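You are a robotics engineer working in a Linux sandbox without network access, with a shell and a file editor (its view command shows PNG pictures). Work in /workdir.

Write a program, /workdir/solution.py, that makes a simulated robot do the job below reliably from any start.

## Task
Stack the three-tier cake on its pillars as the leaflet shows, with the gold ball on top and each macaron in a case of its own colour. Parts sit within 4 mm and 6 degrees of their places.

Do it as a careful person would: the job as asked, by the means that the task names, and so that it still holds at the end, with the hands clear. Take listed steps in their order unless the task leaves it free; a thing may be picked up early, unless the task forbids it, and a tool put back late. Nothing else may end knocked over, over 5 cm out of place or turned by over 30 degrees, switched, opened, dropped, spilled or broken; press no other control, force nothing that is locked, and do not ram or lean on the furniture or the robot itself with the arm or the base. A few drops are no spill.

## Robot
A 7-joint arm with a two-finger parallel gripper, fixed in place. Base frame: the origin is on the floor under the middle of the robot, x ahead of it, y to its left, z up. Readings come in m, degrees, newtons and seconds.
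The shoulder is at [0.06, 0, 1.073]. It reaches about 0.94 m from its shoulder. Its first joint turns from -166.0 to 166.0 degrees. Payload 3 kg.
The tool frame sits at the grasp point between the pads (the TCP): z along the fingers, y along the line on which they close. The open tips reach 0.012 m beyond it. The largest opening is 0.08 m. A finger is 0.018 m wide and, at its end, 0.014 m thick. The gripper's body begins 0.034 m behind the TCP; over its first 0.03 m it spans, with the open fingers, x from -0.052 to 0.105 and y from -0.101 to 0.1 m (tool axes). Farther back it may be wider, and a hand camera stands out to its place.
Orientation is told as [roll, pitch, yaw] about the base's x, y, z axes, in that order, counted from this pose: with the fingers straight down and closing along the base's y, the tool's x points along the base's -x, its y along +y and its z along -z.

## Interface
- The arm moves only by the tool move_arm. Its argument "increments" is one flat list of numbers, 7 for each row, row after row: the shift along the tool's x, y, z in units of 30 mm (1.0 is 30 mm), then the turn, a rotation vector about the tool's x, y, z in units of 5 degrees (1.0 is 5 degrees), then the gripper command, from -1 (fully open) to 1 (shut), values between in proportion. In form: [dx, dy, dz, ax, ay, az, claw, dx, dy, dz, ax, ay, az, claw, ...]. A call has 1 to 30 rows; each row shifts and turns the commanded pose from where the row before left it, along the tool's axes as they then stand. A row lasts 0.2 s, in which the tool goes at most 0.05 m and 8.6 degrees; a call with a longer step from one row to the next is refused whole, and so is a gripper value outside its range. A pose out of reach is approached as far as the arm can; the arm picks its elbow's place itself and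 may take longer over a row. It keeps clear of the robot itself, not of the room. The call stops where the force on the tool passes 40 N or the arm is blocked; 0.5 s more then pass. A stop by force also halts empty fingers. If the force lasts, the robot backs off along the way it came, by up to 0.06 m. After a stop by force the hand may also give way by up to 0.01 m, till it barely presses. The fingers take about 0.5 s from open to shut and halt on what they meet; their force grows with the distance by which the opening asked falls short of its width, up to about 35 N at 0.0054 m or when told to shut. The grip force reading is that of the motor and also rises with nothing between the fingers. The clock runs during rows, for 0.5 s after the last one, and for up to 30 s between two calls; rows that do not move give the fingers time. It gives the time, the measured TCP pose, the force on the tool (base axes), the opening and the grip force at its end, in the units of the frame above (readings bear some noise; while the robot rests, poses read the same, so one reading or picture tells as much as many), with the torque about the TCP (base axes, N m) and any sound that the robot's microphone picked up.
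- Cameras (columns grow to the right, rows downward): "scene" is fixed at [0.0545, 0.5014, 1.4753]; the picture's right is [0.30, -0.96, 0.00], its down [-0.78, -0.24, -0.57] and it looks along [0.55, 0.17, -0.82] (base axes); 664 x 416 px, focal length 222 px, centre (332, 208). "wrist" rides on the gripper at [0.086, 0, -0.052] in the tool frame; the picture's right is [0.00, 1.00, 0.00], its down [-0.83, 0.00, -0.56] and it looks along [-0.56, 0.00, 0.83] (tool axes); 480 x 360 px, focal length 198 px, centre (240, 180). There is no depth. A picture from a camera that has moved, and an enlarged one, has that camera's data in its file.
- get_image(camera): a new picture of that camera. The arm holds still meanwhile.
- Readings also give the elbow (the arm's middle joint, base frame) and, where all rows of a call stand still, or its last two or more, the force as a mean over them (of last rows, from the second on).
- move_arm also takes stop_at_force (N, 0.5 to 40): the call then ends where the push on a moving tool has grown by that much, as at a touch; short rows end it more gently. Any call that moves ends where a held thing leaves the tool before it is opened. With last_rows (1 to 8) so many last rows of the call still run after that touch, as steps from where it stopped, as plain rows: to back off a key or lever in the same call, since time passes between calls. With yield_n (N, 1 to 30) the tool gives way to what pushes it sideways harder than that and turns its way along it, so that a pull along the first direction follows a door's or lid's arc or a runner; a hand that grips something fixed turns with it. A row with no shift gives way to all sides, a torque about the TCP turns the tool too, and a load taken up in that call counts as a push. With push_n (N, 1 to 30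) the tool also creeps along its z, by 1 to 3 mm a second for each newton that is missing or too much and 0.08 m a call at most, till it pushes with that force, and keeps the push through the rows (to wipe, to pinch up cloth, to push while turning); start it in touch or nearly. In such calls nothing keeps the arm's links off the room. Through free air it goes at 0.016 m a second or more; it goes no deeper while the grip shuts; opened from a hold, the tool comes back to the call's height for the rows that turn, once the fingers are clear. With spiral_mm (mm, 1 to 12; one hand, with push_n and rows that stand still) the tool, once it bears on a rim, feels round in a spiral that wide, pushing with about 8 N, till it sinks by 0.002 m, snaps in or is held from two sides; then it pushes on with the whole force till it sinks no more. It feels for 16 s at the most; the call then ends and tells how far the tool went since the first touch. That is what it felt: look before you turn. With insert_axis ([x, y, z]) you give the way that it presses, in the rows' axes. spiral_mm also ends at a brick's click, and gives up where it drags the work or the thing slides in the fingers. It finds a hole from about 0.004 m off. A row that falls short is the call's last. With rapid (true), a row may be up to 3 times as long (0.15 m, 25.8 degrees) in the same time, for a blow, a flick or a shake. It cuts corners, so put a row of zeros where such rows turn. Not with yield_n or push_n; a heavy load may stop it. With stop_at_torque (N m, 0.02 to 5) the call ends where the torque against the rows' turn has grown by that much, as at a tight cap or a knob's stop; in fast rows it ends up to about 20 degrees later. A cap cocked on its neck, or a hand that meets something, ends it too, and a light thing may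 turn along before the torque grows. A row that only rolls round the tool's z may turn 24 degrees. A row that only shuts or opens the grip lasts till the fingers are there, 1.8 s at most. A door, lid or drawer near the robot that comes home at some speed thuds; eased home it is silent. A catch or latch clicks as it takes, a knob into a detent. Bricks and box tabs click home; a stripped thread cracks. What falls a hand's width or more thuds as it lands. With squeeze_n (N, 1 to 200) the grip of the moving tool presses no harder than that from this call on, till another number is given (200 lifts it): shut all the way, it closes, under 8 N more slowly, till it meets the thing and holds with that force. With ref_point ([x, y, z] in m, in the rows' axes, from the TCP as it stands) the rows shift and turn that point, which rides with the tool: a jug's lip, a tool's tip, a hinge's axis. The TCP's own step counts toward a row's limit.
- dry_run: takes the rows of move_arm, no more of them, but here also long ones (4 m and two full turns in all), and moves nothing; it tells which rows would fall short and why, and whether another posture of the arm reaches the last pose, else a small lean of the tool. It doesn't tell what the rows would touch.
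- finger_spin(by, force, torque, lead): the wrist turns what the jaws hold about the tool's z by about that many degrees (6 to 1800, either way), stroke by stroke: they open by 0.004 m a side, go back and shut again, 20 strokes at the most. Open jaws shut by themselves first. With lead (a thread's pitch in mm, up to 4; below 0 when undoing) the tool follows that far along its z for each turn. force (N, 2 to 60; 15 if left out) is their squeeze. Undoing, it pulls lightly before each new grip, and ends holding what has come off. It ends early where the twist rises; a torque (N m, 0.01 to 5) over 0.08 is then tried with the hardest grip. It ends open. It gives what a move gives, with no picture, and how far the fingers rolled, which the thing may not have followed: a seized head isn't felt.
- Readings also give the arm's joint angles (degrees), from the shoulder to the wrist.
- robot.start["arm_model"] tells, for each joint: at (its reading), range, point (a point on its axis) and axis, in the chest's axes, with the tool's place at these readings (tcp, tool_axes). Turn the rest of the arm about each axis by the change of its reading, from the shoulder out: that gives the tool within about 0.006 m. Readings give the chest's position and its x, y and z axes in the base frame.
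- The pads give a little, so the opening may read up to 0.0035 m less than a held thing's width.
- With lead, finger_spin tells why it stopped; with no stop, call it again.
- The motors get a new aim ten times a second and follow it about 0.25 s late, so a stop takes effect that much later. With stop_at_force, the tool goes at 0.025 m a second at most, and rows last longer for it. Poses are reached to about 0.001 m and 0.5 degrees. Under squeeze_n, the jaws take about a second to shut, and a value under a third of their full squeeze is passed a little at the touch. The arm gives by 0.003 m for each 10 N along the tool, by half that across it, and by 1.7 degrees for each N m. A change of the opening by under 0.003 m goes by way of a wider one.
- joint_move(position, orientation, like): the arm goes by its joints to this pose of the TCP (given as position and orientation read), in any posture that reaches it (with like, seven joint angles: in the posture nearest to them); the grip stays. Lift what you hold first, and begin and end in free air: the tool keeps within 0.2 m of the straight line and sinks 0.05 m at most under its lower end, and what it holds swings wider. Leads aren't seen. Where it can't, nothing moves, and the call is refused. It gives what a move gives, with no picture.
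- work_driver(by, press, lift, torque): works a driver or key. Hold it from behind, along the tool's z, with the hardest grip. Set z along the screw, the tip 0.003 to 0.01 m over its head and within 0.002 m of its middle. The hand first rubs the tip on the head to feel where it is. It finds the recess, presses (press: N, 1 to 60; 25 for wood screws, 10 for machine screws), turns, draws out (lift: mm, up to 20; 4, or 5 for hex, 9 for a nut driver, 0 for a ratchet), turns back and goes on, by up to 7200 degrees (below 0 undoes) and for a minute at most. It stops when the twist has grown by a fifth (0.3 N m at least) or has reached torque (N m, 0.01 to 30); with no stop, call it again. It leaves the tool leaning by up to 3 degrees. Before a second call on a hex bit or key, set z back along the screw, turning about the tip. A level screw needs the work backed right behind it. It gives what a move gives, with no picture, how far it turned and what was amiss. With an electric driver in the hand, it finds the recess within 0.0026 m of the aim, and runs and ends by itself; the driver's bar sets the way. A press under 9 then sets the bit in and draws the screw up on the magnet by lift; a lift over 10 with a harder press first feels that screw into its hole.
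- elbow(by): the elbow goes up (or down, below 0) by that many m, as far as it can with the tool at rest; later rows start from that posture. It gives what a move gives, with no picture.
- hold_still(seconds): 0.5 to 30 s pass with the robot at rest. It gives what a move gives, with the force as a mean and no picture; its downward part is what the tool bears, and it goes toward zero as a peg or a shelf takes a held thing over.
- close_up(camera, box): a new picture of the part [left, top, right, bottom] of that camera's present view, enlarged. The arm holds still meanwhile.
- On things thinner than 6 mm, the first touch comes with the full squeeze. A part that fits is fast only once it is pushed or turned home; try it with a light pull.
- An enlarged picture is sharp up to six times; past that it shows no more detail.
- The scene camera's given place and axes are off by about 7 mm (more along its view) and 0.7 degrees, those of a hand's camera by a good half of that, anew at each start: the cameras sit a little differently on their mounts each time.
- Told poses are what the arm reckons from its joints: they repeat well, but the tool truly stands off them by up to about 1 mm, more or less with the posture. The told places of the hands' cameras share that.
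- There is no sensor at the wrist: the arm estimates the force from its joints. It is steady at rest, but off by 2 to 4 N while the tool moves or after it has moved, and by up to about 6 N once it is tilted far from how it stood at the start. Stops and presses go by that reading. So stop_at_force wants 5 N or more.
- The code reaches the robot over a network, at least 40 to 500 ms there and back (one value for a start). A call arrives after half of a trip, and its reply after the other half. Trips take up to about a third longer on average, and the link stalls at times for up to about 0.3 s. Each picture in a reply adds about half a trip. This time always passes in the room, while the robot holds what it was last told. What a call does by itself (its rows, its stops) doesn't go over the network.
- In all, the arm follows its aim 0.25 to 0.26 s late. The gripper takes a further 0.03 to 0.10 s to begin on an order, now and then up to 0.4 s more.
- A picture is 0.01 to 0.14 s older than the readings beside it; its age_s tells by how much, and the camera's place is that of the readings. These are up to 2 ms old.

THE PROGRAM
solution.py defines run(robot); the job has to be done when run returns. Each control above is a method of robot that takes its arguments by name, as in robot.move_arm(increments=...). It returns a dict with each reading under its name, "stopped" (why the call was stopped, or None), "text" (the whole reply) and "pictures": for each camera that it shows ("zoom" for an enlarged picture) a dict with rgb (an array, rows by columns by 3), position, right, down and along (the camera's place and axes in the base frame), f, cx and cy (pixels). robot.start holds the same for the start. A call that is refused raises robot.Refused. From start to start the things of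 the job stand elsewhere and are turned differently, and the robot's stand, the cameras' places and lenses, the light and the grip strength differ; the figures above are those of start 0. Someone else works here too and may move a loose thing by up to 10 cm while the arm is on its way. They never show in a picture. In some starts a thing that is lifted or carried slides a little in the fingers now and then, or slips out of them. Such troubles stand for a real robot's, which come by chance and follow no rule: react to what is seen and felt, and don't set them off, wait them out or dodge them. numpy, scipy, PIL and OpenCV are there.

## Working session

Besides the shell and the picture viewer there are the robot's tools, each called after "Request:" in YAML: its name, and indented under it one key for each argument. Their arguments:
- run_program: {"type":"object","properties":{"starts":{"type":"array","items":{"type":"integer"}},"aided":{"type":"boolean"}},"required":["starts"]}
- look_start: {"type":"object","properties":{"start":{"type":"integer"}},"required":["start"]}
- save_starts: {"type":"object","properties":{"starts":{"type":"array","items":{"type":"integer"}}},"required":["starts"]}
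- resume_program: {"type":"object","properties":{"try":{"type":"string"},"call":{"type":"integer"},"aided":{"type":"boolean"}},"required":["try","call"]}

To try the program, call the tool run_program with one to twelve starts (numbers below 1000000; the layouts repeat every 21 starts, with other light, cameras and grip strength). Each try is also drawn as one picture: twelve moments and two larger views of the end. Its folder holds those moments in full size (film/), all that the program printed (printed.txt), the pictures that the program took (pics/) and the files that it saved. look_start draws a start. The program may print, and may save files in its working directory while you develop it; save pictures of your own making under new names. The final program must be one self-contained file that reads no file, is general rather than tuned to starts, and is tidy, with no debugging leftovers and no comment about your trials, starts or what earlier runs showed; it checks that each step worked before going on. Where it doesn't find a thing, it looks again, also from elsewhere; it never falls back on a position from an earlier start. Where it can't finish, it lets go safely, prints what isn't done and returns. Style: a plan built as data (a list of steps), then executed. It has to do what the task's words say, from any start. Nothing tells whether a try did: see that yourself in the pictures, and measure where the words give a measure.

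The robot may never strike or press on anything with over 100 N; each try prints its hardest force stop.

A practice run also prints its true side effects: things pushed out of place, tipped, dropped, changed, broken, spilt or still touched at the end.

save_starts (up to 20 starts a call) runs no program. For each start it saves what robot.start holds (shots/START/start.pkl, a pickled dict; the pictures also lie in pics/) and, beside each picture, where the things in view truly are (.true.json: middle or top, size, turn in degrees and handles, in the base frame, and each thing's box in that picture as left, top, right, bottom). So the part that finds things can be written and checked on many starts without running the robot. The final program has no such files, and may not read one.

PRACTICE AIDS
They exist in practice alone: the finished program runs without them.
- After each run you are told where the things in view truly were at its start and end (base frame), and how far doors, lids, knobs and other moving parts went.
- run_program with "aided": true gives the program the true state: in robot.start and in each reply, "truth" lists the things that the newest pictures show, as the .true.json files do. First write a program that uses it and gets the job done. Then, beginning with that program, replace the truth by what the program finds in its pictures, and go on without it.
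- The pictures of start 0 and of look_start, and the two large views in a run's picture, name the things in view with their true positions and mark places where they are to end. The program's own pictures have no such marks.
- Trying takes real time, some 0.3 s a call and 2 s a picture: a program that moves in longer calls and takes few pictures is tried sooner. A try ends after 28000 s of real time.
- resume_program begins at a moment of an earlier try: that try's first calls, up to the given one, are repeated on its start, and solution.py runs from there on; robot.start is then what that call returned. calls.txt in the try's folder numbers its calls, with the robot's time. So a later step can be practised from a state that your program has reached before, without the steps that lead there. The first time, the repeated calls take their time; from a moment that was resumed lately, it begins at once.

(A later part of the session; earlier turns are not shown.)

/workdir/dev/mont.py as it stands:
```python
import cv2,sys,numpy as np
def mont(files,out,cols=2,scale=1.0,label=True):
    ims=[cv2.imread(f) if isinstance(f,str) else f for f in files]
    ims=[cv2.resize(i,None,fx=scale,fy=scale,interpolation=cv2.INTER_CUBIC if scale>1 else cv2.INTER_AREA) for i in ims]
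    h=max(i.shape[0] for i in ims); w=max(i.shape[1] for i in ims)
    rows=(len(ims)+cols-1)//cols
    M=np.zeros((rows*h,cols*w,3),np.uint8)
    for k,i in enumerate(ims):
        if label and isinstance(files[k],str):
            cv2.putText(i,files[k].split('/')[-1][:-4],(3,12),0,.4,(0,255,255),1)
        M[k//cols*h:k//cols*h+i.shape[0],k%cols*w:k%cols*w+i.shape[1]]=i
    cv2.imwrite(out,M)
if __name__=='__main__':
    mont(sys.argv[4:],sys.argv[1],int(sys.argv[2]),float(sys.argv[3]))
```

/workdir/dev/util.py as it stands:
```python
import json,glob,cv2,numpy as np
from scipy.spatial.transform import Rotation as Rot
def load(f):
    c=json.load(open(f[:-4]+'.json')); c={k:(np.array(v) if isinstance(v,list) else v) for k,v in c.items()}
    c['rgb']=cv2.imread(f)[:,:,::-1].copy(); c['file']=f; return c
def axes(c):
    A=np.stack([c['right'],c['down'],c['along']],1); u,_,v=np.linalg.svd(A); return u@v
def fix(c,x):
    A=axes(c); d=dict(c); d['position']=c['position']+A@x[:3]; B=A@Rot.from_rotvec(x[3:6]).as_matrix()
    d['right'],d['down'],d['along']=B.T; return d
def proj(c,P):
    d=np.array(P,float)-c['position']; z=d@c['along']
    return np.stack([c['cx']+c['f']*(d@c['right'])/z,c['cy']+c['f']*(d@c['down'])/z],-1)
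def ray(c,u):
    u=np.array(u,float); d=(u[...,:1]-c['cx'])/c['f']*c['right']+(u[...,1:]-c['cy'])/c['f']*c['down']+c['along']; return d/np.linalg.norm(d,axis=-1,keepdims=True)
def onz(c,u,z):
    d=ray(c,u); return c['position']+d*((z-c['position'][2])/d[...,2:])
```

```bash
cd /workdir && cat src/70_job.py; cat dev/trailer.py dev/build.sh dev/ed.py
```

```text
# -------------------------------------------------------------------------------------------- plan

@dataclass(frozen=True)
class Step:
    """Put a part on a tier: its seat is in that tier's frame, and it sinks into the seat by the depth."""
    label: str
    shape: Shape
    base: Tier
    seat: Pose
    depth: float


def make_plan(cases):
    """The leaflet's steps in their order."""
    long_depth, short_depth, cup_depth, stick_depth = 0.060, 0.048, 0.016, 0.040
    return [
        *(Step(f"{colour} macaron into case {k}", MACARONS[colour], BOTTOM, Pose(place), 0.006)
          for k, (colour, place) in enumerate(cases, 1)),
        *(Step(f"long pillar {k} into the bottom tier", LONG, BOTTOM, Pose(socket - long_depth * Z), long_depth)
          for k, socket in enumerate(BOTTOM.sockets, 1)),
        Step("middle tier onto the long pillars", MIDDLE, BOTTOM,
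             Pose((BOTTOM.height - long_depth + LONG.length - cup_depth) * Z), cup_depth),
        *(Step(f"short pillar {k} into the middle tier", SHORT, MIDDLE, Pose(socket - short_depth * Z), short_depth)
          for k, socket in enumerate(MIDDLE.sockets, 1)),
        Step("top tier onto the short pillars", TOP, MIDDLE,
             Pose((MIDDLE.height - short_depth + SHORT.length - cup_depth) * Z), cup_depth),
        Step("gold ball into the top tier", BALL, TOP, Pose((TOP.height - stick_depth) * Z), stick_depth),
    ]


# --------------------------------------------------------------------------------------------- job

class Job:
    ATTEMPTS = 6

    def __init__(self, robot):
        self.robot, self.scene = robot, Scene(robot.start)
        self.hand = Hand(robot, self.scene)
        self.arm, self.portrait = self.hand.arm, None

    # Finding things

    def view_from_above(self, point, height=0.46):
        """A wide view from over a point, or from as near to it as the arm gets."""
        direction = azimuth(point)
        self.hand.travel_to_any([
            camera_at(flat(SHOULDER) + radius * heading(direction) + (self.scene.counter + height) * Z, hand_axes(direction, 18))
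            for radius in np.clip(apart(point, SHOULDER), 0.3, 0.62) - np.array([0.0, 0.05, 0.1])])
        return self.hand.picture()

    def cake_guesses(self):
        for picture in self.robot.start["pictures"].values():
            yield from spot_cake(View(picture, Lens(np.median(picture["rgb"].reshape(-1, 3), axis=0))), self.scene.counter)
        for direction in (0, 45, 90, -45, -90):
            yield from spot_cake(self.view_from_above(SHOULDER + 0.5 * heading(direction)), self.scene.counter)

    def find_cake(self):
        """The bottom tier's rough pose, and an enlarged view of it from above."""
        for guess in self.cake_guesses():
            view = self.view_from_above(guess)
            for centre in spot_cake(view, self.scene.counter):
                self.hand.lens.white = counter_colour(view, centre)
                view = self.hand.close_up(Thing(BOTTOM, Pose(centre)))
                for pose in spot_sockets(BOTTOM, view, Map(centre + BOTTOM.height * Z, 0.12, 0.001), 0.25):
                    return pose, view
        raise Trouble("the bottom tier isn't in sight")

    def socket_views(self, cake):
        views = []
        for spin, pitch, back, height in ((0, 30, 0.0, 0.26), (0, -12, 0.22, 0.26), (0, 0, 0.09, 0.125), (-85, 10, 0.1, 0.26),
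                                          (-85, 0, 0.08, 0.125), (90, 10, 0.1, 0.26), (90, 0, 0.08, 0.125), (170, 0, 0.12, 0.2)):
            yaw = azimuth(cake.p) + spin
            try:
                self.hand.travel(camera_at(cake((BOTTOM.height + height) * Z) - back * heading(yaw), hand_axes(yaw, pitch)))
            except NoWay:
                continue
            views.append(self.hand.close_up(Thing(SOCKETS, cake)))
        return views

    def survey(self):
        """Calibrates the camera, notes what stands where, and gives the cases."""
        scene = self.scene
        cake, overhead = self.find_cake()
        scene.built = [Thing(BOTTOM, cake)]
        scene.built[0].pose = calibrate(self.hand.lens, self.socket_views(cake), cake)
        scene.counter = scene.cake.p[2]
        outward = heading(azimuth(scene.cake.p))
        views = [self.view_from_above(scene.cake.p + left * np.cross(Z, outward) + beyond * outward)
                 for left, beyond in ((0.28, 0.0), (0.1, 0.08), (-0.1, 0.08), (-0.27, 0.1), (-0.38, -0.08))]
        leaflet = find_leaflet(views, scene.cake)
        scene.fixtures += LEAFLET.solids(leaflet) if leaflet else []
        for note, view in itertools.product((scene.note_rack, scene.note), views):
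            note(view)
        scene.note_edges(views)
        return read_cases(overhead, scene.cake)

    def search(self, shape):
        """Looks over the counter, beginning near the hand, till a part of this shape is in sight."""
        around = azimuth(self.scene.cake.p)
        points = [SHOULDER + radius * heading(around + turn_by) for radius, step in ((0.62, 20), (0.4, 30))
                  for turn_by in span(60, step)]
        while points and not self.scene.parts(shape):
            points.sort(key=lambda point: -apart(point, self.arm.pose.p))
            try:
                self.scene.note(self.view_from_above(points.pop(), 0.4))
            except NoWay:
                continue
        if not self.scene.parts(shape):
            raise Trouble(f"no {shape.name} is in sight")

    def remeasure(self, thing, views, least=0.5):
        """Corrects a loose part's pose, and tells whether the last view still shows it there."""
        solids = self.scene.solids(thing)
        pose, _ = measure_loose(thing.shape, views, thing.pose, solids, 0.0045)
        if Gauge(thing.shape, views[-1:], solids).fit(pose, (1, 1, 1, 1, 1, 1), (0.0012,))[1] < least:
            return False
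        thing.pose = pose
        return True

    def locate(self, shape):
        """A part of this shape, measured from close by, and the view of it."""
        for _ in range(6):
            self.search(shape)
            guess = min(self.scene.parts(shape), key=lambda thing: apart(thing.middle, SHOULDER))
            self.hand.look_at(guess, 0.16 + shape.size)
            self.scene.note(self.hand.picture())
            for thing in self.scene.parts(shape):
                if apart(thing.middle, guess.middle) < 0.02:
                    view = self.hand.close_up(thing)
                    if self.remeasure(thing, [view]):
                        if shape is TOP:
                            self.find_feet(thing)
                        return thing, view
                    self.scene.forget(thing)
        raise Trouble(f"no {shape.name} is clear in the pictures")

    def find_feet(self, thing):
        """Turns the top tier's pose to where its feet are; only low views show them."""
        views = []
        for _ in range(3):
            self.hand.look_at(thing, 0.2, 76.0, views[-1].pose.p if views else None)
            views.append(self.hand.close_up(thing))
            thing.pose, support = measure_feet(thing.shape, views, thing.pose, self.scene.solids(thing))
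            if support > 0.5 and len(views) > 1:
                return
        raise Trouble("the top tier's feet aren't clear in the pictures")

    def track(self, base, view):
        """Corrects the pose of a tier of the cake by a view taken over it."""
        solids = self.scene.solids(base) + (self.hand.load.solids if self.hand.held else [])
        pose, support = Gauge(base.shape, [view], solids).fit(base.pose, (2.5, 2.5, 0.5, 0.2, 0.2, 1.0))
        return pose if support > 0.5 else base.pose

    # Picking up

    def grip_costs(self, grips, shape, poses, solids):
        """The cost of each grip (second axis) on a part in each pose (first axis) and at each of its turns (third axis)."""
        hands = [variant @ grip.pose for pose in poses for grip in grips for variant in shape.variants(pose)]
        return self.hand.rate(hands, grips[0].opening, solids).reshape(len(poses), len(grips), -1) + [[grip.risk] for grip in grips]

    def pair_costs(self, grips, shape, poses, targets, solids):
        """Like grip_costs, with the cost of putting the part in the handiest of the targets added."""
        there = self.grip_costs(grips, shape, targets, solids).min(axis=(0, 2))
        return self.grip_costs(grips, shape, poses, solids) + there[:, None]

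    def choose_grips(self, thing, grips, targets):
        """The grips, best first, by which a part can be taken and put in one of the target poses."""
        costs = self.pair_costs(grips, thing.shape, [thing.pose], targets, self.scene.solids(thing)).ravel()
        grips = thing.shape.all_of(grips)
        return [grips[k] for k in cheapest(costs + 0.5 * self.hand.detour([thing.pose @ grip.pose for grip in grips]), 6)]

    def reach_for(self, thing, view, grips):
        """Brings the open fingers round a part in one of the grips, looking once more on the way, and gives that grip."""
        shape, arm = thing.shape, self.arm

        def before(grip, height):
            return (thing.pose @ grip.pose.shifted(grip.lead_in)).shifted(height * thing.way_out)

        grip = grips[self.hand.travel_to_any([before(grip, shape.hover) for grip in grips])]
        arm.set_opening(grip.opening, squeeze_n=200)
        if not self.remeasure(thing, [view, self.hand.close_up(thing)], 0.4):
            raise Trouble("it is no longer where it was")
        arm.move([before(grip, shape.hover)])
        arm.feel_to(before(grip, 0.0))
        if isinstance(shape, UpperTier):
            arm.move([before(grip, 0.0)], rest=2)
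            view = self.hand.picture()
            if Gauge(shape, [view]).fit(thing.pose, (1, 1, 1, 1, 1, 1), (0.0015,))[1] < 0.4:
                raise Trouble("it is no longer where it was")
            self.portrait = Portrait(view, shape, thing.pose)
            arm.feel_to(thing.pose @ grip.pose, 0.01)
        return grip

    def grasp(self, thing, view, grips):
        """Takes hold of a part; a rim is first taken softly and raised a little, so that the plate stays level."""
        arm, grip = self.arm, self.reach_for(thing, view, grips)
        in_hand = Thing(thing.shape, arm.pose.inverse @ thing.pose)
        if grip.lean:
            arm.set_opening(0.0, squeeze_n=7)
            arm.move([arm.aim.shifted(0.002 * Z)], 0.02, rest=1)
        arm.squeeze(grip.squeeze)
        if not -0.006 < arm.opening - grip.width < 0.005:
            raise Trouble("the fingers didn't close on it")
        self.scene.forget(thing)
        self.hand.held, self.hand.grip, arm.held_width = in_hand, grip, arm.opening

    def pick_up(self, thing, view, grips):
        self.grasp(thing, view, grips)
        self.arm.move([self.arm.aim.shifted(0.012 * thing.way_out)], 0.03)
        self.arm.move([self.arm.aim.shifted(0.033 * thing.way_out)], 0.06, rest=2)
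        self.measure_held()

    def measure_held(self):
        """Corrects the pose of the part in the hand."""
        held, view = self.hand.held, self.hand.close_up(self.hand.load)
        gauge, guess = Gauge(held.shape, [view], frame=view.tool.R, pivot=held.pose.inverse.p), self.hand.load.pose
        if isinstance(held.shape, UpperTier):
            pose, support = self.portrait.fit(gauge, guess)
        else:
            pose, support = gauge.fit(guess, held.shape.play)
            slid = gauge.changed(guess, gauge.search(guess, held.shape.slides, 0.001))
            other, other_support = gauge.fit(slid, held.shape.play)
            pose, support = (other, other_support) if other_support > support + 0.05 else (pose, support)
        if support > 0.45:
            held.pose = self.arm.pose.inverse @ pose

    # Putting down

    def hover_over(self, targets, height):
        """Takes the held part over the handiest of some poses and their turns, and gives that pose."""
        held = self.hand.held
        targets = [variant for target in targets for variant in held.shape.variants(target)]
        hands = [target @ held.pose.inverse for target in targets]
        order = cheapest(self.hand.rate(hands, self.hand.grip.release, self.scene.solids()) + 0.3 * self.hand.detour(hands), 5)
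        return targets[order[self.hand.travel_to_any([hands[k].shifted(height * Z) for k in order])]]

    def lower(self, target, depth):
        """Lowers the held part till it is in the target pose or meets something, and tells whether it is there."""
        arm, shape, goal = self.arm, self.hand.held.shape, target @ self.hand.held.pose.inverse
        arm.move([goal.shifted(max(arm.aim.p[2] - goal.p[2], depth + 0.008) * Z)], 0.06)
        if arm.touch(goal.shifted((depth + 0.004) * Z), 7.0):
            return False
        if depth < 0.02:
            arm.touch(goal.shifted(-0.002 * Z), 7.0, 0.01)
            return arm.pose.p[2] - goal.p[2] < max(0.003, 0.3 * depth)
        arm.touch(goal.shifted((depth - 0.014) * Z), 7.0, 0.012)
        if arm.pose.p[2] - goal.p[2] > depth - 0.009:
            return False
        arm.set_opening(0.0, squeeze_n=4)
        arm.touch(goal, 7.0)
        return True

    def let_go(self):
        """Opens the fingers round the held part, draws them off, and gives the part."""
        arm, thing, grip = self.arm, self.hand.load, self.hand.grip
        self.hand.held, arm.held_width = None, 0.0
        outward = unit(flat(arm.aim.p - thing.pose.p)) * bool(grip.lean)
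        if grip.lean:
            arm.squeeze(3)
            lean = np.degrees(np.arcsin(-arm.aim.axis @ outward))
            arm.move([arm.aim.turned(turn(np.cross(Z, outward), grip.lean - lean), arm.aim(0.004 * Z))], 0.03)
        arm.set_opening(grip.release, 0.0015 * outward)
        arm.move([arm.aim.shifted(thing.pose.R @ grip.lead_in + 0.001 * Z)], 0.02)
        arm.move([arm.aim.shifted(0.012 * Z)], 0.04)
        arm.move([arm.aim.shifted(min(thing.shape.hover, CEILING - arm.aim.p[2]) * Z)], 0.1)
        arm.set_opening(FULL_OPENING)
        return thing

    def put_down(self, places):
        """Leaves the held part on the counter in one of the poses."""
        place = self.hover_over(places, 0.03)
        self.measure_held()
        self.lower(place, 0.006)
        self.scene.loose.append(self.let_go())

    # Moving parts on the counter

    def move_on_counter(self, thing, view, seat, turns, keep_off=()):
        """Puts a part down where, and turned so that, a grip that can seat it is possible."""
        shape, solids = thing.shape, self.scene.solids(thing)
        places = [upright(spot, yaw) @ shape.resting for spot in self.scene.free_spots(thing, keep_off) for yaw in turns]
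        costs = self.pair_costs(shape.grips, shape, places, [seat], solids).min(axis=(1, 2)) + np.linspace(0, 1, len(places))
        places = [places[k] for k in cheapest(costs, 8)]
        if not places:
            raise Trouble(f"there is no room to put the {shape.name} down")
        self.pick_up(thing, view, self.choose_grips(thing, shape.spare_grips, places))
        self.put_down(places)

    def plan_slide(self, thing, seat, solids):
        """A pose in which a tier overhangs the counter, and a rim grip that draws it there past the solids; or None."""
        front, start, shape = self.scene.front, thing.pose, thing.shape

        def lane_is_free(spot):
            room = clearance(np.linspace(start.p, spot, 20)[:, None] + 0.01 * Z, solids, 0.15) - shape.rim
            return room.min() > min(0.012, room[0] - 0.001) and self.scene.side.inverse(spot)[1] > shape.rim

        spots = [front([along, OVERHANG, 0.0]) for along in front.inverse(start.p)[0] + span(0.24, 0.015)]
        places = [upright(spot, start.yaw + by) for spot in spots if lane_is_free(spot) for by in span(75, 7.5)]
        if not places:
            return None
        costs = self.pair_costs(shape.grips, shape, places, [seat], solids).min(axis=(1, 2))
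        costs += [6 * apart(place.p, seat.p) + place.gap(start)[1] / 90 for place in places]
        grips, plans, totals = shape.all_of(shape.spare_grips), [], []
        for k in cheapest(costs, 24):
            stages = [start.toward(places[k], share) for share in np.linspace(0, 1, 7)]
            way = places[k].p - start.p - 0.03 * front.R[:, 1]
            for grip in grips:
                askew = max(angle_between(flat(stage.R @ grip.pose.p), way) for stage in stages[::6])
                if askew < 60:
                    plans.append((places[k], grip))
                    totals.append(costs[k] + np.square(askew / 40)
                                  + self.hand.rate([stage @ grip.pose for stage in stages], grip.opening, solids).max())
        return next((plans[k] for k in cheapest(totals, 1)), None)

    def slide(self, thing, view, place, grip):
        """Draws a tier over the counter by its rim."""
        self.grasp(thing, view, [grip])
        for stage in (thing.pose.toward(place, 0.7), place):
            hand = (stage @ self.hand.held.pose.inverse).p
            turned = turn(Z, stage.yaw - self.hand.load.pose.yaw) @ self.arm.aim.R
            self.arm.move([Pose([*hand[:2], self.arm.aim.p[2]], turned)], 0.05, rest=2)
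            self.measure_held()
        self.arm.move([self.arm.aim.shifted(-0.002 * Z)], 0.02)
        self.scene.loose.append(self.let_go())

    def bring_to_edge(self, thing, view, seat):
        """Slides a heavy tier to the counter's edge, where a finger gets under it, or first clears its way there."""
        scene = self.scene
        plan = self.plan_slide(thing, seat, scene.solids(thing))
        if plan:
            return self.slide(thing, view, *plan)
        plan, others = self.plan_slide(thing, seat, scene.solids(*scene.loose)), [t for t in scene.loose if t is not thing]
        if not plan or not others:
            raise Trouble("it has no free way to the counter's edge")
        stages = [thing.pose.toward(plan[0], share) for share in np.linspace(0, 1, 12)]
        lane = solids_of(Thing(thing.shape, stage) for stage in stages)
        lane += [Block(stage @ plan[1].pose, (-0.025, -0.1, -0.08), (0.025, 0.1, 0.0)) for stage in stages]
        other, view = self.locate(min(others, key=lambda other: clearance(other.middle[None], lane, 1.0)).shape)
        self.move_on_counter(other, view, seat.shifted(0.1 * Z), [other.pose.yaw], lane)

    # Seating

    def place(self, step):
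        """Puts the held part into its seat, feeling round for it if it meets an edge."""
        base, height = self.scene.tier(step.base), step.depth + step.shape.headroom
        seat = base.pose.inverse @ self.hover_over([base.pose @ step.seat], height)
        for nudge in np.vstack([np.zeros((2, 3)), circle(0.002, 0.0, 6)]):
            self.measure_held()
            target = (self.track(base, self.hand.close_up(base)) @ seat).shifted(nudge)
            if self.lower(target, step.depth):
                return self.let_go()
            self.arm.move([self.arm.aim.shifted(0.005 * Z), (target @ self.hand.held.pose.inverse).shifted(height * Z)], 0.06, rest=2)
        raise Trouble("it doesn't go into its seat")

    def check(self, step, thing):
        """Looks from up to three sides whether a part that was let go sits in its seat."""
        shape, seat = step.shape, self.scene.tier(step.base).pose @ step.seat
        self.scene.built.append(thing)
        views = [self.hand.close_up(thing)]
        for _ in range(2):
            self.hand.look_at(thing, 0.14 + shape.size, 45.0, views[-1].pose.p)
            views.append(self.hand.close_up(thing))
            pose, support = Gauge(shape, views, self.scene.solids(thing)).fit(thing.pose, (3, 3, 3, 3, 3, 2))
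            if support > 0.4:
                thing.pose = pose
                if np.abs(seat.inverse(thing.middle) - shape.middle).max() < 0.0035 and pose.lean < 5:
                    return
        self.scene.forget(thing)
        self.scene.loose.append(thing)
        raise Trouble("it doesn't sit right")

    def fetch(self, step):
        """Picks a part up in a grip that can seat it; where there is none, the part is moved first."""
        seat = self.scene.tier(step.base).pose @ step.seat
        for _ in range(5):
            thing, view = self.locate(step.shape)
            grips = self.choose_grips(thing, step.shape.grips, [seat])
            if grips:
                return self.pick_up(thing, view, grips)
            if step.shape is MIDDLE:
                self.bring_to_edge(thing, view, seat)
            else:
                self.move_on_counter(thing, view, seat, range(0, 360, 30))
        raise Trouble("there is no way to grip it")

    def do(self, step):
        if not self.hand.held:
            self.fetch(step)
        self.check(step, self.place(step))

    def recover(self, trouble):
        if isinstance(trouble, Slipped):
            self.hand.held, self.arm.held_width = None, 0.0
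        if not self.hand.held:
            self.arm.set_opening(self.arm.opening + 0.004)
            self.arm.follow([self.arm.aim.shifted(min(0.06, CEILING - self.arm.aim.p[2]) * Z)], 0.06)
            self.arm.set_opening(FULL_OPENING)


def run(robot):
    job = Job(robot)
    plan = make_plan(job.survey())
    for step in plan:
        for _ in range(3):
            try:
                job.do(step)
                break
            except Trouble as reason:
                print(f"{step.label}: {reason}")
                job.recover(reason)
        else:
            if job.hand.held or step.shape not in MACARONS.values():
                return

# ======== dev logging ========
import time as _time, traceback as _tb, pickle as _pk
_LOG=open('log.txt','w'); _S={'truth':{}, 'n':0,'t':0}
np.set_printoptions(precision=1,suppress=True,linewidth=200)
_REC={'truth':[],'items':[]}
_vi=View.__init__
def _vinit(self,*a,**k): _vi(self,*a,**k); self.n=len(_REC['truth'])-1
View.__init__=_vinit
def _p(p): return (p.p.copy(),p.R.copy())
def _snap(h):
    sc=h.scene; g=lambda G:[(t.shape.name,_p(t.pose)) for t in G]
    return dict(counter=sc.counter,fixtures=[(type(f).__name__,dict(f.__dict__)) for f in sc.fixtures],built=g(sc.built),racked=g(sc.racked),loose=g(sc.loose),held=g([h.held]) if h.held else None,aim=_p(h.arm.aim),pose=_p(h.arm.pose),opening=h.arm.opening,white=h.lens.white,mount=_p(h.lens.mount),front=sc.front and _p(sc.front),side=sc.side and _p(sc.side),n=_S['n'],pic=len(_REC['truth'])-1)
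def _ser(x):
    if isinstance(x,View): return ('view',x.n,x.opening)
    if isinstance(x,Pose): return ('pose',_p(x))
    if isinstance(x,Thing): return ('thing',x.shape.name,_p(x.pose))
    if isinstance(x,Shape): return ('shape',x.name)
    if isinstance(x,Grip): return ('grip',_p(x.pose))
    if isinstance(x,(Drum,Block)): return ('solid',)
    if isinstance(x,Step): return ('step',x.label)
    if isinstance(x,(list,tuple)): return [_ser(y) for y in x]
    return x
def _log(*a): print(f"[{_S['n']} p{len(_REC['truth'])-1}]",*a,file=_LOG,flush=True)
def _f(p): return f"{p.p*1e3} yaw {p.yaw:.1f} lean {p.lean:.1f}"
def _h(p): return f"{p.p*1e3} r {apart(p.p,SHOULDER):.2f} q {Postures([p]).angles[0].round()[[0,4,5,6]]} lean {angle_between(p.axis,-Z):.0f}"
def _err(shape,pose):
    nm=shape.name.replace('gold ','chocolate '); c=pose(.036*Z) if shape is BALL else pose(shape.middle)
    T=[t for t in _S.get('now',[]) if t['name']==nm]
    if not T: return 'no truth'
    t=min(T,key=lambda t:np.linalg.norm(np.array(t['centre'])-c))
    return f"err {(c-t['centre'])*1e3} tilt {pose.lean:.1f}/{t['tilt']}"+(f" dyaw {wrap(pose.yaw-t['yaw']-45,90):.1f}" if isinstance(shape,Tier) else '')
class _Spy:
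    def __init__(s,r): s._r=r; s.start=r.start; s.Refused=r.Refused
    def __getattr__(s,k):
        f=getattr(s._r,k)
        def g(**kw):
            r=f(**kw); _S['n']+=1; _S['t']=r.get('time_s',_S['t'])
            if r.get('pictures'): _S['now']=r.get('truth',[]); _REC['truth'].append(_S['now'])
            if r.get('stopped'): _log('   stopped:',str(r['stopped'])[:110],r.get('ft_force'))
            snd=[l for l in r.get('text','').split('\n') if 'sound' in l.lower() or 'heard' in l.lower()]
            if snd and k!='dry_run': _log('   ',snd)
            if k=='dry_run' and 'would fall short' in r: _log('   dry:',r['text'][:200].replace('\n',' | '))
            _S['last']=r; _S['g']=r.get('grip_force',_S.get('g'))
            return r
        return g
def _wrap(cls,name,after):
    f=getattr(cls,name)
    def g(self,*a,**k):
        t=_time.process_time()
        h=getattr(self,'hand',self); item=dict(name=name,args=_ser(a),before=_snap(h))
        try: r=f(self,*a,**k)
        except Trouble as e:
            _log(name,'TROUBLE',type(e).__name__,e); item['trouble']=str(e); _REC['items'].append(item); raise
        if name!='travel': item.update(result=_ser(r),after=_snap(h),args_after=_ser(a)); _REC['items'].append(item)
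        m=after(self,r,*a,**k)
        if m: _log(name,m,f'({_time.process_time()-t:.1f})')
        return r
    setattr(cls,name,g)
_fit=Gauge.fit
def _gfit(self,*a,**k):
    r=_fit(self,*a,**k); _S.setdefault('sup',[]).append(round(r[1],2)); return r
Gauge.fit=_gfit
_pf=Portrait.fit
def _pfit(self,*a):
    r=_pf(self,*a); _S['sup'].append(round(r[1],2)); return r
Portrait.fit=_pfit
_wrap(Job,'survey',lambda s,r:f"cake {_f(s.scene.cake)} mount {s.hand.lens.mount.p*1e3} loose {sorted(t.shape.name[:4] for t in s.scene.loose)} racked {len(s.scene.racked)} fixtures {len(s.scene.fixtures)}")
_wrap(Job,'remeasure',lambda s,r,t,*a,**k:f"{t.shape.name} {r} {_S['sup'][-2:]} {_err(t.shape,t.pose)}")
_wrap(Job,'find_feet',lambda s,r,t:f"{_S['sup'][-2:]} {_err(t.shape,t.pose)}")
_wrap(Job,'choose_grips',lambda s,r,t,*a:f"{len(r)} {_h(t.pose@r[0].pose) if r else ''}")
_wrap(Job,'reach_for',lambda s,r,t,*a:f"{_S['sup'][-1]} F {s.arm.force}" if isinstance(t.shape,Tier) else None)
_wrap(Job,'measure_held',lambda s,r:f"{_S['sup'][-2:]} open {s.arm.opening*1e3:.1f} g{_S.get('g')} in hand {s.hand.held.middle*1e3} axis {np.degrees(np.arcsin(s.hand.held.pose.axis[:2]))} {_err(s.hand.held.shape,s.hand.load.pose)}")
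_wrap(Job,'track',lambda s,r,b,v:f"{_S['sup'][-1]} moved {(r.p-b.pose.p)*1e3} {r.yaw-b.pose.yaw:.1f}")
_wrap(Job,'lower',lambda s,r,t,d:f"{r} off {(s.hand.load.pose.p-t.p)*1e3} F {s.arm.force} hand {_h(s.arm.pose)}")
_wrap(Job,'check',lambda s,r,st,t:f"{_S['sup'][-1]} off seat {((s.scene.tier(st.base).pose@st.seat).inverse(t.middle)-t.shape.middle)*1e3} {_err(t.shape,t.pose)}")
_wrap(Job,'plan_slide',lambda s,r,t,*a:f"from {s.scene.front.inverse(t.pose.p)*1e3} yaw {t.pose.yaw:.0f} to "+(f"{s.scene.front.inverse(r[0].p)*1e3} yaw {r[0].yaw:.0f} grip {bearing(t.pose.R@r[1].pose.p)+45:.0f}" if r else 'None'))
_wrap(Job,'slide',lambda s,r,t,v,p,g:f"off {(s.scene.loose[-1].pose.p-p.p)*1e3} {s.scene.loose[-1].pose.yaw-p.yaw:.1f}")
_wrap(Job,'put_down',lambda s,r,p:f"{s.scene.loose[-1].shape.name} {s.scene.front.inverse(s.scene.loose[-1].middle)*1e3}")
_wrap(Job,'grasp',lambda s,r,t,*a:f"{_h(s.arm.pose)} real q {_S['last'].get('joint angles')} open {s.arm.opening*1e3:.1f}" if isinstance(t.shape,Tier) or t.shape is BALL else None)
_wrap(Hand,'travel',lambda *a,**k:None)
_wrap(Job,'locate',lambda *a,**k:None)
_wrap(Job,'let_go',lambda s,r:' '.join(f"{t['centre']} t{t['tilt']}" for t in _S['last'].get('truth',[]) if t['name']==r.shape.name.replace('gold ','chocolate ') and np.linalg.norm(t['centre']-r.middle)<.03))
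_do=Job.do
def _jdo(self,step):
    _log('==',step.label)
    try: return _do(self,step)
    except Trouble as e: _log('TROUBLE',type(e).__name__,e); raise
Job.do=_jdo
_run=run
def run(robot):
    t=_time.time()
    try: _run(_Spy(robot))
    except Exception: print(_tb.format_exc()[-900:]); _log(_tb.format_exc())
    _REC['start']={k:v for k,v in robot.start.items() if k!='pictures'}; _pk.dump(_REC,open('rec.pkl','wb'))
    _log('end real',round(_time.time()-t),'cpu',round(_time.process_time()))
#!/bin/bash
# build.sh [extra dev files...]
cd /workdir; cat src/*.py "$@" > solution.py; python3 -m py_compile solution.py && wc -l solution.py
def sub(f,a,b):
    import glob
    f=glob.glob(f'/workdir/src/{f}*')[0] if f[0].isdigit() else '/workdir/'+f
    s=open(f).read(); assert s.count(a)==1,(f,a,s.count(a)); open(f,'w').write(s.replace(a,b))
def between(f,a,b,new):
    "replace from the start of a up to (not including) b"
    import glob
    f=glob.glob(f'/workdir/src/{f}*')[0] if f[0].isdigit() else '/workdir/'+f
    s=open(f).read(); assert s.count(a)==1,(f,a,s.count(a)); i=s.index(a); j=s.index(b,i+1) if b else len(s)
    open(f,'w').write(s[:i]+new+s[j:])
```

```bash
cd /workdir && cat dev/off.py dev/drops.py; ls dev runs; cat dev/t_stray*.py | head -80
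```

```text
import sys,glob,json,time,pickle; sys.path.insert(0,'/workdir/dev')
for f in sorted(glob.glob('/workdir/src/[1-8]*.py')): exec(compile(open(f).read(),f,'exec'))
import util
from mont import mont
np.set_printoptions(precision=4,suppress=True,linewidth=170)
def truth0(s): return json.load(open(f'/workdir/shots/{s}/pics/000_scene.true.json'))['things']
def canvas(view,scale=1): return cv2.resize(np.uint8(view.rgb[:,:,::-1]),None,fx=scale,fy=scale,interpolation=cv2.INTER_CUBIC)
def overlay(view,shape,pose,scale=1,col=(0,255,0),im=None,solids=()):
    if im is None: im=canvas(view,scale)
    for e in Gauge(shape,[view],solids).edges(pose):
        for u in view.project(pose(e.points)): cv2.circle(im,tuple(np.int32(((u+.5)*scale-.5)*8)),5,col,-1,cv2.LINE_AA,3)
    return im
def survey_views(s):
    cal=pickle.load(open('/workdir/dev/cals.pkl','rb'))[s]
    lens=Lens(cal[2]); lens.mount=Pose(cal[0],cal[1])
    fs=sorted(glob.glob(f'/workdir/runs/009_start{s}/pics/*.png'))
    V=[View(util.load(f),lens,.08) for f in fs[1:]]
    return V,upright(cal[3],cal[4])

SHAPES={s.name:s for s in [*MACARONS.values(),LONG,SHORT,BOTTOM,SOCKETS,MIDDLE,TOP,BALL,RACK]}
class Rec:
    def __init__(s,d):
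        s.d=d; r=pickle.load(open(d+'/rec.pkl','rb')); s.items=r['items']; s.truth=r['truth']; s.start=r.get('start')
        s.files=[f for f in sorted(glob.glob(d+'/pics/*.png'),key=lambda f:int(f.split('/')[-1].split('_')[0])) if not f.split('/')[-1].startswith('000')]
    def lens(s,snap):
        l=Lens(snap['white']); l.mount=Pose(*snap['mount']); return l
    def view(s,n,snap,opening=None): return View(util.load(s.files[n]),s.lens(snap),snap['opening'] if opening is None else opening)
    def un(s,x,snap):
        if isinstance(x,list): return [s.un(y,snap) for y in x]
        if isinstance(x,tuple):
            if x[0]=='view': return s.view(x[1],snap,x[2])
            if x[0]=='pose': return Pose(*x[1])
            if x[0]=='thing': return Thing(SHAPES[x[1]],Pose(*x[2]))
            if x[0]=='shape': return SHAPES[x[1]]
        return x
    def scene(s,snap):
        sc=Scene.__new__(Scene); sc.counter=snap['counter']; sc.fixtures=[]; sc.covered=[]
        for k,d in snap['fixtures']:
            f=globals()[k].__new__(globals()[k]); f.__dict__.update(d); sc.fixtures.append(f)
        for g in ('built','racked','loose'): setattr(sc,g,[Thing(SHAPES[n],Pose(*p)) for n,p in snap[g]])
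        sc.front,sc.side=(snap.get(k) and Pose(*snap[k]) for k in ('front','side'))
        return sc
    def true(s,n,shape,near):
        T=[t for t in s.truth[n] if t['name']==shape.name.replace('gold ','chocolate ')]
        return min(T,key=lambda t:np.linalg.norm(np.array(t['centre'])-near)) if T else None
def sheet(ims,cols,out='/tmp/m.png',scale=1):
    ims=[cv2.resize(i,None,fx=scale,fy=scale,interpolation=cv2.INTER_AREA) for i in ims]
    while len(ims)%cols: ims.append(ims[0]*0)
    cv2.imwrite(out,np.vstack([np.hstack(ims[i:i+cols]) for i in range(0,len(ims),cols)]))
np.set_printoptions(precision=0,suppress=True)
class RB:
    def __init__(s,st): s.start=st
def mk(R,sn,s):
    job=Job(RB(pickle.load(open(f'shots/{s}/start.pkl','rb')))); job.scene=job.hand.scene=R.scene(sn)
    job.arm.aim=Pose(*sn['aim']); job.arm.pose=Pose(*sn['pose']); job.arm.opening=sn['opening']
    if sn['held']: job.hand.held=Thing(SHAPES[sn['held'][0][0]],Pose(*sn['held'][0][1]))
    job.hand.lens=R.lens(sn)
    return job
exec(open('/workdir/dev/off.py').read())
def drops(names=None):
    for s in (21,22,26,27,29,30):
        R=Rec(f'/workdir/runs/019_start{s}')
        for k,it in enumerate(i for i in R.items if i['name']=='drop'):
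            if 'true' in it and .7<it['true']['centre'][2]<1 and (names is None or it['shape'] in names): yield f'{s}.{k}',R,it
def crop(view,c,half=.09,out=160):
    u=view.project(np.array(c)); h=half/view.pixel_size(np.array(c))
    M=np.float32([[2*h/out,0,u[0]-h],[0,2*h/out,u[1]-h]])
    return cv2.warpAffine(np.uint8(view.rgb[:,:,::-1]),M,(out,out),flags=cv2.INTER_CUBIC|cv2.WARP_INVERSE_MAP)
TP={k:v and Pose(*v) for k,v in pickle.load(open('/workdir/dev/droppose.pkl','rb')).items()} if glob.glob('/workdir/dev/droppose.pkl') else {}
ALL=list(drops([n for n in SHAPES if 'tier' not in n]))
def scene_for(k):
    tag,R,it=ALL[k]; sc=R.scene(it['before']); sc.fixtures=[f for f in sc.fixtures if isinstance(f,Block)]
    sc.loose+=[Thing(SHAPES[i['shape']],TP[t]) for t,r,i in ALL[:k] if r is R]
    return sc
dev:
ba.py
base.py
build.sh
cals.pkl
collect.py
dims.py
dims2.py
droppose.pkl
drops.py
ed.py
mont.py
off.py
stats.py
t_cal.py
t_plan.py
trailer.py
util.py
x_cam.py
x_drop.py
x_elbow.py

runs:
002_start3
003_start3
004_start0
005_start0
006_start0
006_start3
007_start3
008_start0
009_start0
009_start1
009_start2
009_start3
009_start4
009_start5
009_start6
009_start7
009_start8
009_start9
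010_start3
011_start0
011_start5
012_start0
012_start1
012_start2
012_start3
012_start4
012_start5
012_start6
012_start7
012_start8
012_start9
013_start0
013_start3
013_start5
014_start3
014_start5
015_start0
015_start1
015_start3
015_start5
015_start7
015_start8
016_start1
016_start7
017_start0
017_start1
017_start3
017_start4
017_start7
017_start9
018_start0
019_start21
019_start22
019_start23
019_start24
019_start26
019_start27
019_start29
019_start30
020_start23cat: 'dev/t_stray*.py': No such file or directory
```

```bash
cd /workdir && grep -h -E "measure_held|Slipped|==" runs/017_start1/log.txt runs/017_start3/log.txt | cut -c1-150 | awk '/==/{h=$0; next} {print substr(h,index(h,"==")+3,14), $0}' | sed -e 's/measure_held//' -e 's/err.*//' | head -70; cat dev/x_drop.py | head -60
```

```text
yellow macaron [58 p18]  [0.92, 0.95] open 40.3 g10.1 in hand [-2.8  1.  10.2] axis [21.6 -0.2] 
yellow macaron [61 p19]  [0.83, 0.83] open 40.3 g10.4 in hand [-2.9  1.1 10.4] axis [22.6 -0.4] 
pink macaron i [89 p26]  [0.95, 0.94] open 40.0 g12.5 in hand [-1.9  1.1  9.9] axis [20.7 -0.6] 
pink macaron i [92 p27]  [0.89, 0.89] open 40.0 g12.0 in hand [-3.   0.5 10.7] axis [23.  -0.2] 
teal macaron i [120 p34]  [1.0, 1.0] open 39.7 g12.5 in hand [-2.7  0.6 10.2] axis [21.4 -0.7] 
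teal macaron i [123 p35]  [0.86, 0.83] open 39.4 g12.3 in hand [-4.6 -0.3 14.9] axis [22.8 -0.1] 
yellow macaron [154 p43]  [1.0, 1.0] open 39.7 g12.4 in hand [-1.4 -1.  10. ] axis [10.6  0. ] 
yellow macaron [157 p44]  [1.0, 1.0] open 39.7 g11.8 in hand [-1.3 -1.1  9.9] axis [10.4 -0.1] 
pink macaron i [185 p51]  [1.0, 1.0] open 39.7 g12.6 in hand [-1.   0.1  9. ] axis [8.8 1.4] 
pink macaron i [188 p52]  [1.0, 1.0] open 39.7 g12.4 in hand [-0.2 -0.8  9.6] axis [10.1  2. ] 
teal macaron i [216 p59]  [0.8, 0.79] open 40.3 g10.3 in hand [-1.6 -0.4  9.9] axis [9.5 0.3] 
teal macaron i [219 p60]  [1.0, 1.0] open 40.3 g10.1 in hand [ 0.3 -0.1  9.7] axis [10.   0.7] 
long pillar 1  [247 p67]  [0.95, 0.95] open 15.4 g20.9 in hand [ 0.6  0.3 39.5] axis [ 0.1 -0.1] 
long pillar 1  [250 p68]  [0.89, 0.72] open 15.4 g20.4 in hand [ 1.4  0.6 39.2] axis [0.3 0.1] 
long pillar 2  [280 p75]  [0.97, 0.97] open 15.4 g21.6 in hand [ 0.4 -0.  38.3] axis [ 0.3 -0.1] 
long pillar 2  [283 p76]  [0.96, 0.8] open 15.4 g21.1 in hand [ 0.7  0.5 38.4] axis [ 0.7 -0. ] 
long pillar 3  [313 p83]  [0.94, 0.94] open 15.4 g21.1 in hand [ 0.1  0.1 38.7] axis [ 0.3 -0. ] 
long pillar 3  [316 p84]  [0.96, 0.96] open 15.4 g20.6 in hand [ 0.5  0.6 38.4] axis [0.8 0.1] 
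long pillar 3  [352 p92]  [0.87, 0.89] open 15.4 g21.2 in hand [ 1.4  0.4 39.8] axis [-0.5  0.6] 
long pillar 3  [355 p93]  [0.93, 0.93] open 15.4 g20.8 in hand [ 1.4  0.6 39.3] axis [-0.4  0.6] 
long pillar 3  [361 p95]  [0.95, 0.96] open 15.4 g21.5 in hand [ 1.2  0.7 39.2] axis [-0.   0.5] 
long pillar 3  [367 p97]  [0.96, 0.9] open 15.4 g21.2 in hand [ 1.4  0.6 38.9] axis [0.  0.4] 
long pillar 3  [373 p99]  [0.95, 0.95] open 15.4 g21.0 in hand [ 1.4  0.7 39.1] axis [-0.1  0.4] 
long pillar 3  [379 p101]  [0.98, 0.98] open 15.4 g21.5 in hand [ 1.1  0.7 39.1] axis [0.3 0.4] 
long pillar 3  [385 p103]  [0.97, 0.92] open 15.4 g21.0 in hand [ 1.1  0.9 38.9] axis [1.5 0.3] 
long pillar 4  [415 p110]  [0.96, 0.73] open 15.4 g20.8 in hand [-0.8  0.3 40.1] axis [ 0.8 -0.1] 
long pillar 4  [418 p111]  [0.97, 0.76] open 15.4 g20.8 in hand [-1.6  0.4 39.5] axis [ 1.6 -0. ] 
middle tier on [486 p130]  [0.78, 0.65] open 5.2 g12.2 in hand [-1.6 55.4 22.7] axis [-2.2 16.7] 
middle tier on [489 p131]  [0.65, 0.66] open 5.2 g12.0 in hand [-0.9 54.7 21.7] axis [-2.1 16.8] 
middle tier on [519 p136]  [0.88, 0.81] open 5.8 g11.1 in hand [ -0.2 -76.9  27.6] axis [ -0.4 -20.5] 
middle tier on [521 p137]  [0.81, 0.78] open 5.8 g11.0 in hand [ -0.2 -76.8  29.5] axis [ -1.2 -20.8] 
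middle tier on [549 p142]  [0.57, 0.81] open 13.9 g21.1 in hand [-0.8 11.9 76.1] axis [ 0.3 89.7] 
middle tier on [554 p143]  [0.81, 0.77] open 13.9 g21.0 in hand [-2.3 12.8 77.7] axis [ 1.  88.7] 
short pillar 1 [582 p150]  [0.84, 0.94] open 13.3 g21.2 in hand [-3.2  0.2 40.8] axis [4.9 0.1] 
short pillar 1 [585 p151]  [0.99, 0.97] open 13.3 g21.1 in hand [-2.5 -0.5 40.9] axis [ 2.6 -0. ] 
short pillar 1 [591 p153]  [0.99, 0.99] open 13.3 g21.6 in hand [-2.5 -0.4 41.4] axis [ 2.  -0.1] 
short pillar 1 [597 p155]  [0.99, 0.98] open 13.3 g20.8 in hand [-2.4 -0.2 41.3] axis [ 1.8 -0.3] 
short pillar 1 [603 p157]  [0.94, 0.96] open 13.3 g20.7 in hand [-2.5 -0.1 41.5] axis [ 1.8 -0.2] 
short pillar 1 [609 p159]  [0.97, 0.98] open 13.3 g20.9 in hand [-2.9 -0.3 41.5] axis [ 2.1 -0.2] 
short pillar 2 [639 p166]  [0.95, 0.86] open 13.3 g20.9 in hand [-0.8  0.2 31. ] axis [ 0.  -0.3] 
short pillar 2 [642 p167]  [0.87, 0.91] open 13.3 g20.8 in hand [-1.9  0.5 31.4] axis [0.  0.4] 
short pillar 3 [672 p174]  [0.97, 0.96] open 13.3 g21.0 in hand [-0.9  0.5 30.6] axis [-0.2  0.4] 
short pillar 3 [675 p175]  [0.98, 0.95] open 13.3 g20.9 in hand [-1.9  0.5 31.3] axis [-1.2  0.1] 
short pillar 4 [705 p182]  [0.9, 0.94] open 13.3 g21.1 in hand [-2.1 -0.  30.9] axis [0.  0.6] 
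short pillar 4 [708 p183]  [0.84, 0.84] open 13.3 g20.4 in hand [-3.   0.6 30.9] axis [-0.2  0.7] 
top tier onto  [749 p193]  [0.79, 0.59] open 5.8 g12.1 in hand [-2.1 57.8 18.4] axis [-0.8 13.1] 
top tier onto  [751 p193] travel TROUBLE Slipped it slipped from the fingers
top tier onto  [751 p193] TROUBLE Slipped it slipped from the fingers
top tier onto  [783 p201]  [0.79, 0.61] open 4.3 g13.8 in hand [-1.7 57.3 18.7] axis [-1.6 11.6] 
top tier onto  [787 p202]  [0.61, 0.6] open 4.3 g13.9 in hand [-2.9 56.5 18.2] axis [-0.9 11.8] 
gold ball into [818 p209]  [0.67, 0.74] open 28.7 g20.6 in hand [-1.8 -0.9  6.2] axis [-70.6  18.7] 
gold ball into [820 p209] travel TROUBLE Slipped it slipped from the fingers
gold ball into [820 p209] put_down TROUBLE Slipped it slipped from the fingers
gold ball into [820 p209] TROUBLE Slipped it slipped from the fingers
gold ball into [841 p214]  [1.0, 0.92] open 30.2 g21.0 in hand [-1.4  0.6  4.9] axis [ 48.1 -38.8] 
gold ball into [844 p215]  [1.0, 0.98] open 30.2 g21.0 in hand [-2.5  0.9  4.8] axis [ 48.1 -38.9] 
gold ball into [867 p219]  [0.98, 0.98] open 30.2 g21.2 in hand [-1.1 -0.2  5.2] axis [48.  38.3] 
gold ball into [870 p220]  [0.95, 0.98] open 30.2 g21.2 in hand [-0.8  0.   5. ] axis [47.9 38.2] 
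gold ball into [893 p224]  [0.86, 1.0] open 28.7 g21.2 in hand [-1.5  0.7  5. ] axis [ 58.6 -19.3] 
gold ball into [896 p225]  [1.0, 1.0] open 28.7 g21.2 in hand [-2.   0.3  5.4] axis [ 58.7 -19. ] 
gold ball into [919 p229]  [1.0, 0.96] open 30.4 g20.4 in hand [-1.   0.8  5.7] axis [ 48.2 -38.7] 
gold ball into [922 p230]  [1.0, 0.94] open 30.4 g21.0 in hand [-0.8  1.   5.5] axis [ 48.1 -38.8] 
gold ball into [945 p234]  [1.0, 1.0] open 29.9 g20.8 in hand [-1.3  0.5  5.2] axis [ 72.7 -10. ] 
gold ball into [948 p235]  [1.0, 1.0] open 29.9 g21.2 in hand [-1.1  0.9  5.1] axis [ 72.6 -10.2] 
gold ball into [974 p239]  [0.88, 0.97] open 28.7 g21.6 in hand [-1.4  0.5  4.9] axis [ 58.8 -19.6] 
gold ball into [977 p240]  [0.97, 0.81] open 28.7 g21.4 in hand [-1.7  0.9  5.5] axis [ 58.7 -19.8] 
gold ball into [1000 p244]  [1.0, 0.98] open 30.4 g20.9 in hand [-0.9  0.7  5.7] axis [ 48.  -38.7] 
gold ball into [1003 p245]  [1.0, 1.0] open 30.4 g20.5 in hand [-0.8  0.5  5.7] axis [ 48.1 -38.6] 
gold ball into [1026 p249]  [0.98, 0.96] open 30.2 g21.1 in hand [-1.   0.   4.6] axis [47.6 38.9] 
gold ball into [1029 p250]  [1.0, 0.98] open 30.2 g20.4 in hand [-0.9  0.1  4.5] axis [47.5 38.9] 

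# ======== dev: drop experiment ========
def _dropping(job, share):
    arm=job.arm; follow=arm.follow
    def f(path,speed=0.18,rest=0,**o):
        poses=arm.paced(path,speed); k=max(1,int(share*len(poses))); poses+=[poses[-1]]*3
        for a in range(0,k,25):
            ch=poses[a:min(a+25,k)]; rows=arm.rows(ch); arm.aim=ch[-1]
            if a+25>=k:
                arm.claw=float(np.clip(1-2*(arm.opening+.005)/FULL_OPENING,-1,1)); ch=poses[k:k+3]; rows+=arm.rows(ch); arm.aim=ch[-1]
            arm.read(job.robot.move_arm(increments=rows))
        arm.follow=follow
        raise Slipped('dev drop')
    arm.follow=f
def _run(robot):
    job=Job(robot); plan=make_plan(job.survey()); sc=job.scene
    rng=np.random.default_rng(int(abs(sc.cake.p[0])*1e5)); seen=[]
    order=[plan[0],plan[1],plan[2],*plan[6:10],*plan[11:15],plan[16],plan[15]]
    for step in order:
        shape=step.shape; _log('==',step.label)
        try:
            seat=sc.cake@step.seat if step.base is BOTTOM else sc.cake@Pose((.11 if step.base is MIDDLE else .2)*Z)@step.seat
            thing,view=job.locate(shape)
            grips=job.choose_grips(thing,shape.grips,[seat]) or job.choose_grips(thing,shape.spare_grips,[thing.pose])
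            job.pick_up(thing,view,grips)
            share=rng.uniform(.1,1) if rng.random()<.6 else rng.uniform(.1,.35)
            _dropping(job,share); job.hover_over([seat],step.depth+shape.headroom)
        except Slipped as e:
            at=job.hand.load.middle; job.recover(e)
        except Trouble as e:
            job.arm.__dict__.pop('follow',None); job.recover(e)
            if job.hand.held: return
            continue
        nm=shape.name.replace('gold ','chocolate '); rec=dict(name='drop',shape=shape.name,at=at,pick=_p(thing.pose),seat=_p(seat),wide=[],near=[],zoom=[],before=_snap(job.hand),earlier=list(seen)); found=[]
        def scan():
            known=[t.middle for t in sc.parts(shape)]+[c for n,c in seen if n==nm]
            found.extend(t for t in _S['now'] if t['name']==nm and all(np.linalg.norm(t['centre']-k)>.015 for k in known))
        try:
            for off in (0,-.15,.15):
                rec['wide'].append(job.view_from_above(at+off*np.cross(Z,heading(azimuth(at))),.42).n); scan()
                for box in ([0,0,240,180],[240,0,480,180],[0,180,240,360],[240,180,480,360]):
                    if not found: robot.close_up(camera='wrist',box=box); scan()
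            if found:
                t=rec['true']=found[-1]; c=np.array(t['centre']); seen.append((nm,c))
                dummy=Thing(MACARONS['pink'],Pose(c-.012*Z)); last=None
                for slant in (18.,35.):
                    job.hand.look_at(dummy,.16+shape.size,slant,last); v=job.hand.picture(); last=v.pose.p; rec['near'].append(v.n)
                    rec['zoom'].append(job.hand.close_up(*[Thing(dummy.shape,dummy.pose.shifted(s)) for s in circle(shape.size*.8,0,6)]).n)
                if t['tilt']<20 or t['tilt']>160: sc.fixtures.append(Drum(Pose(c),.02,-.055,.055))
        except Trouble as e: _log('look',e)
        _REC['items'].append(rec)
        C=upright(sc.cake.p,-45).inverse
        _log('DROP',shape.name,f'share {share:.2f} at',C(at)*1e3,'->',(C(found[-1]['centre'])*1e3,found[-1]['tilt']) if found else None)
```

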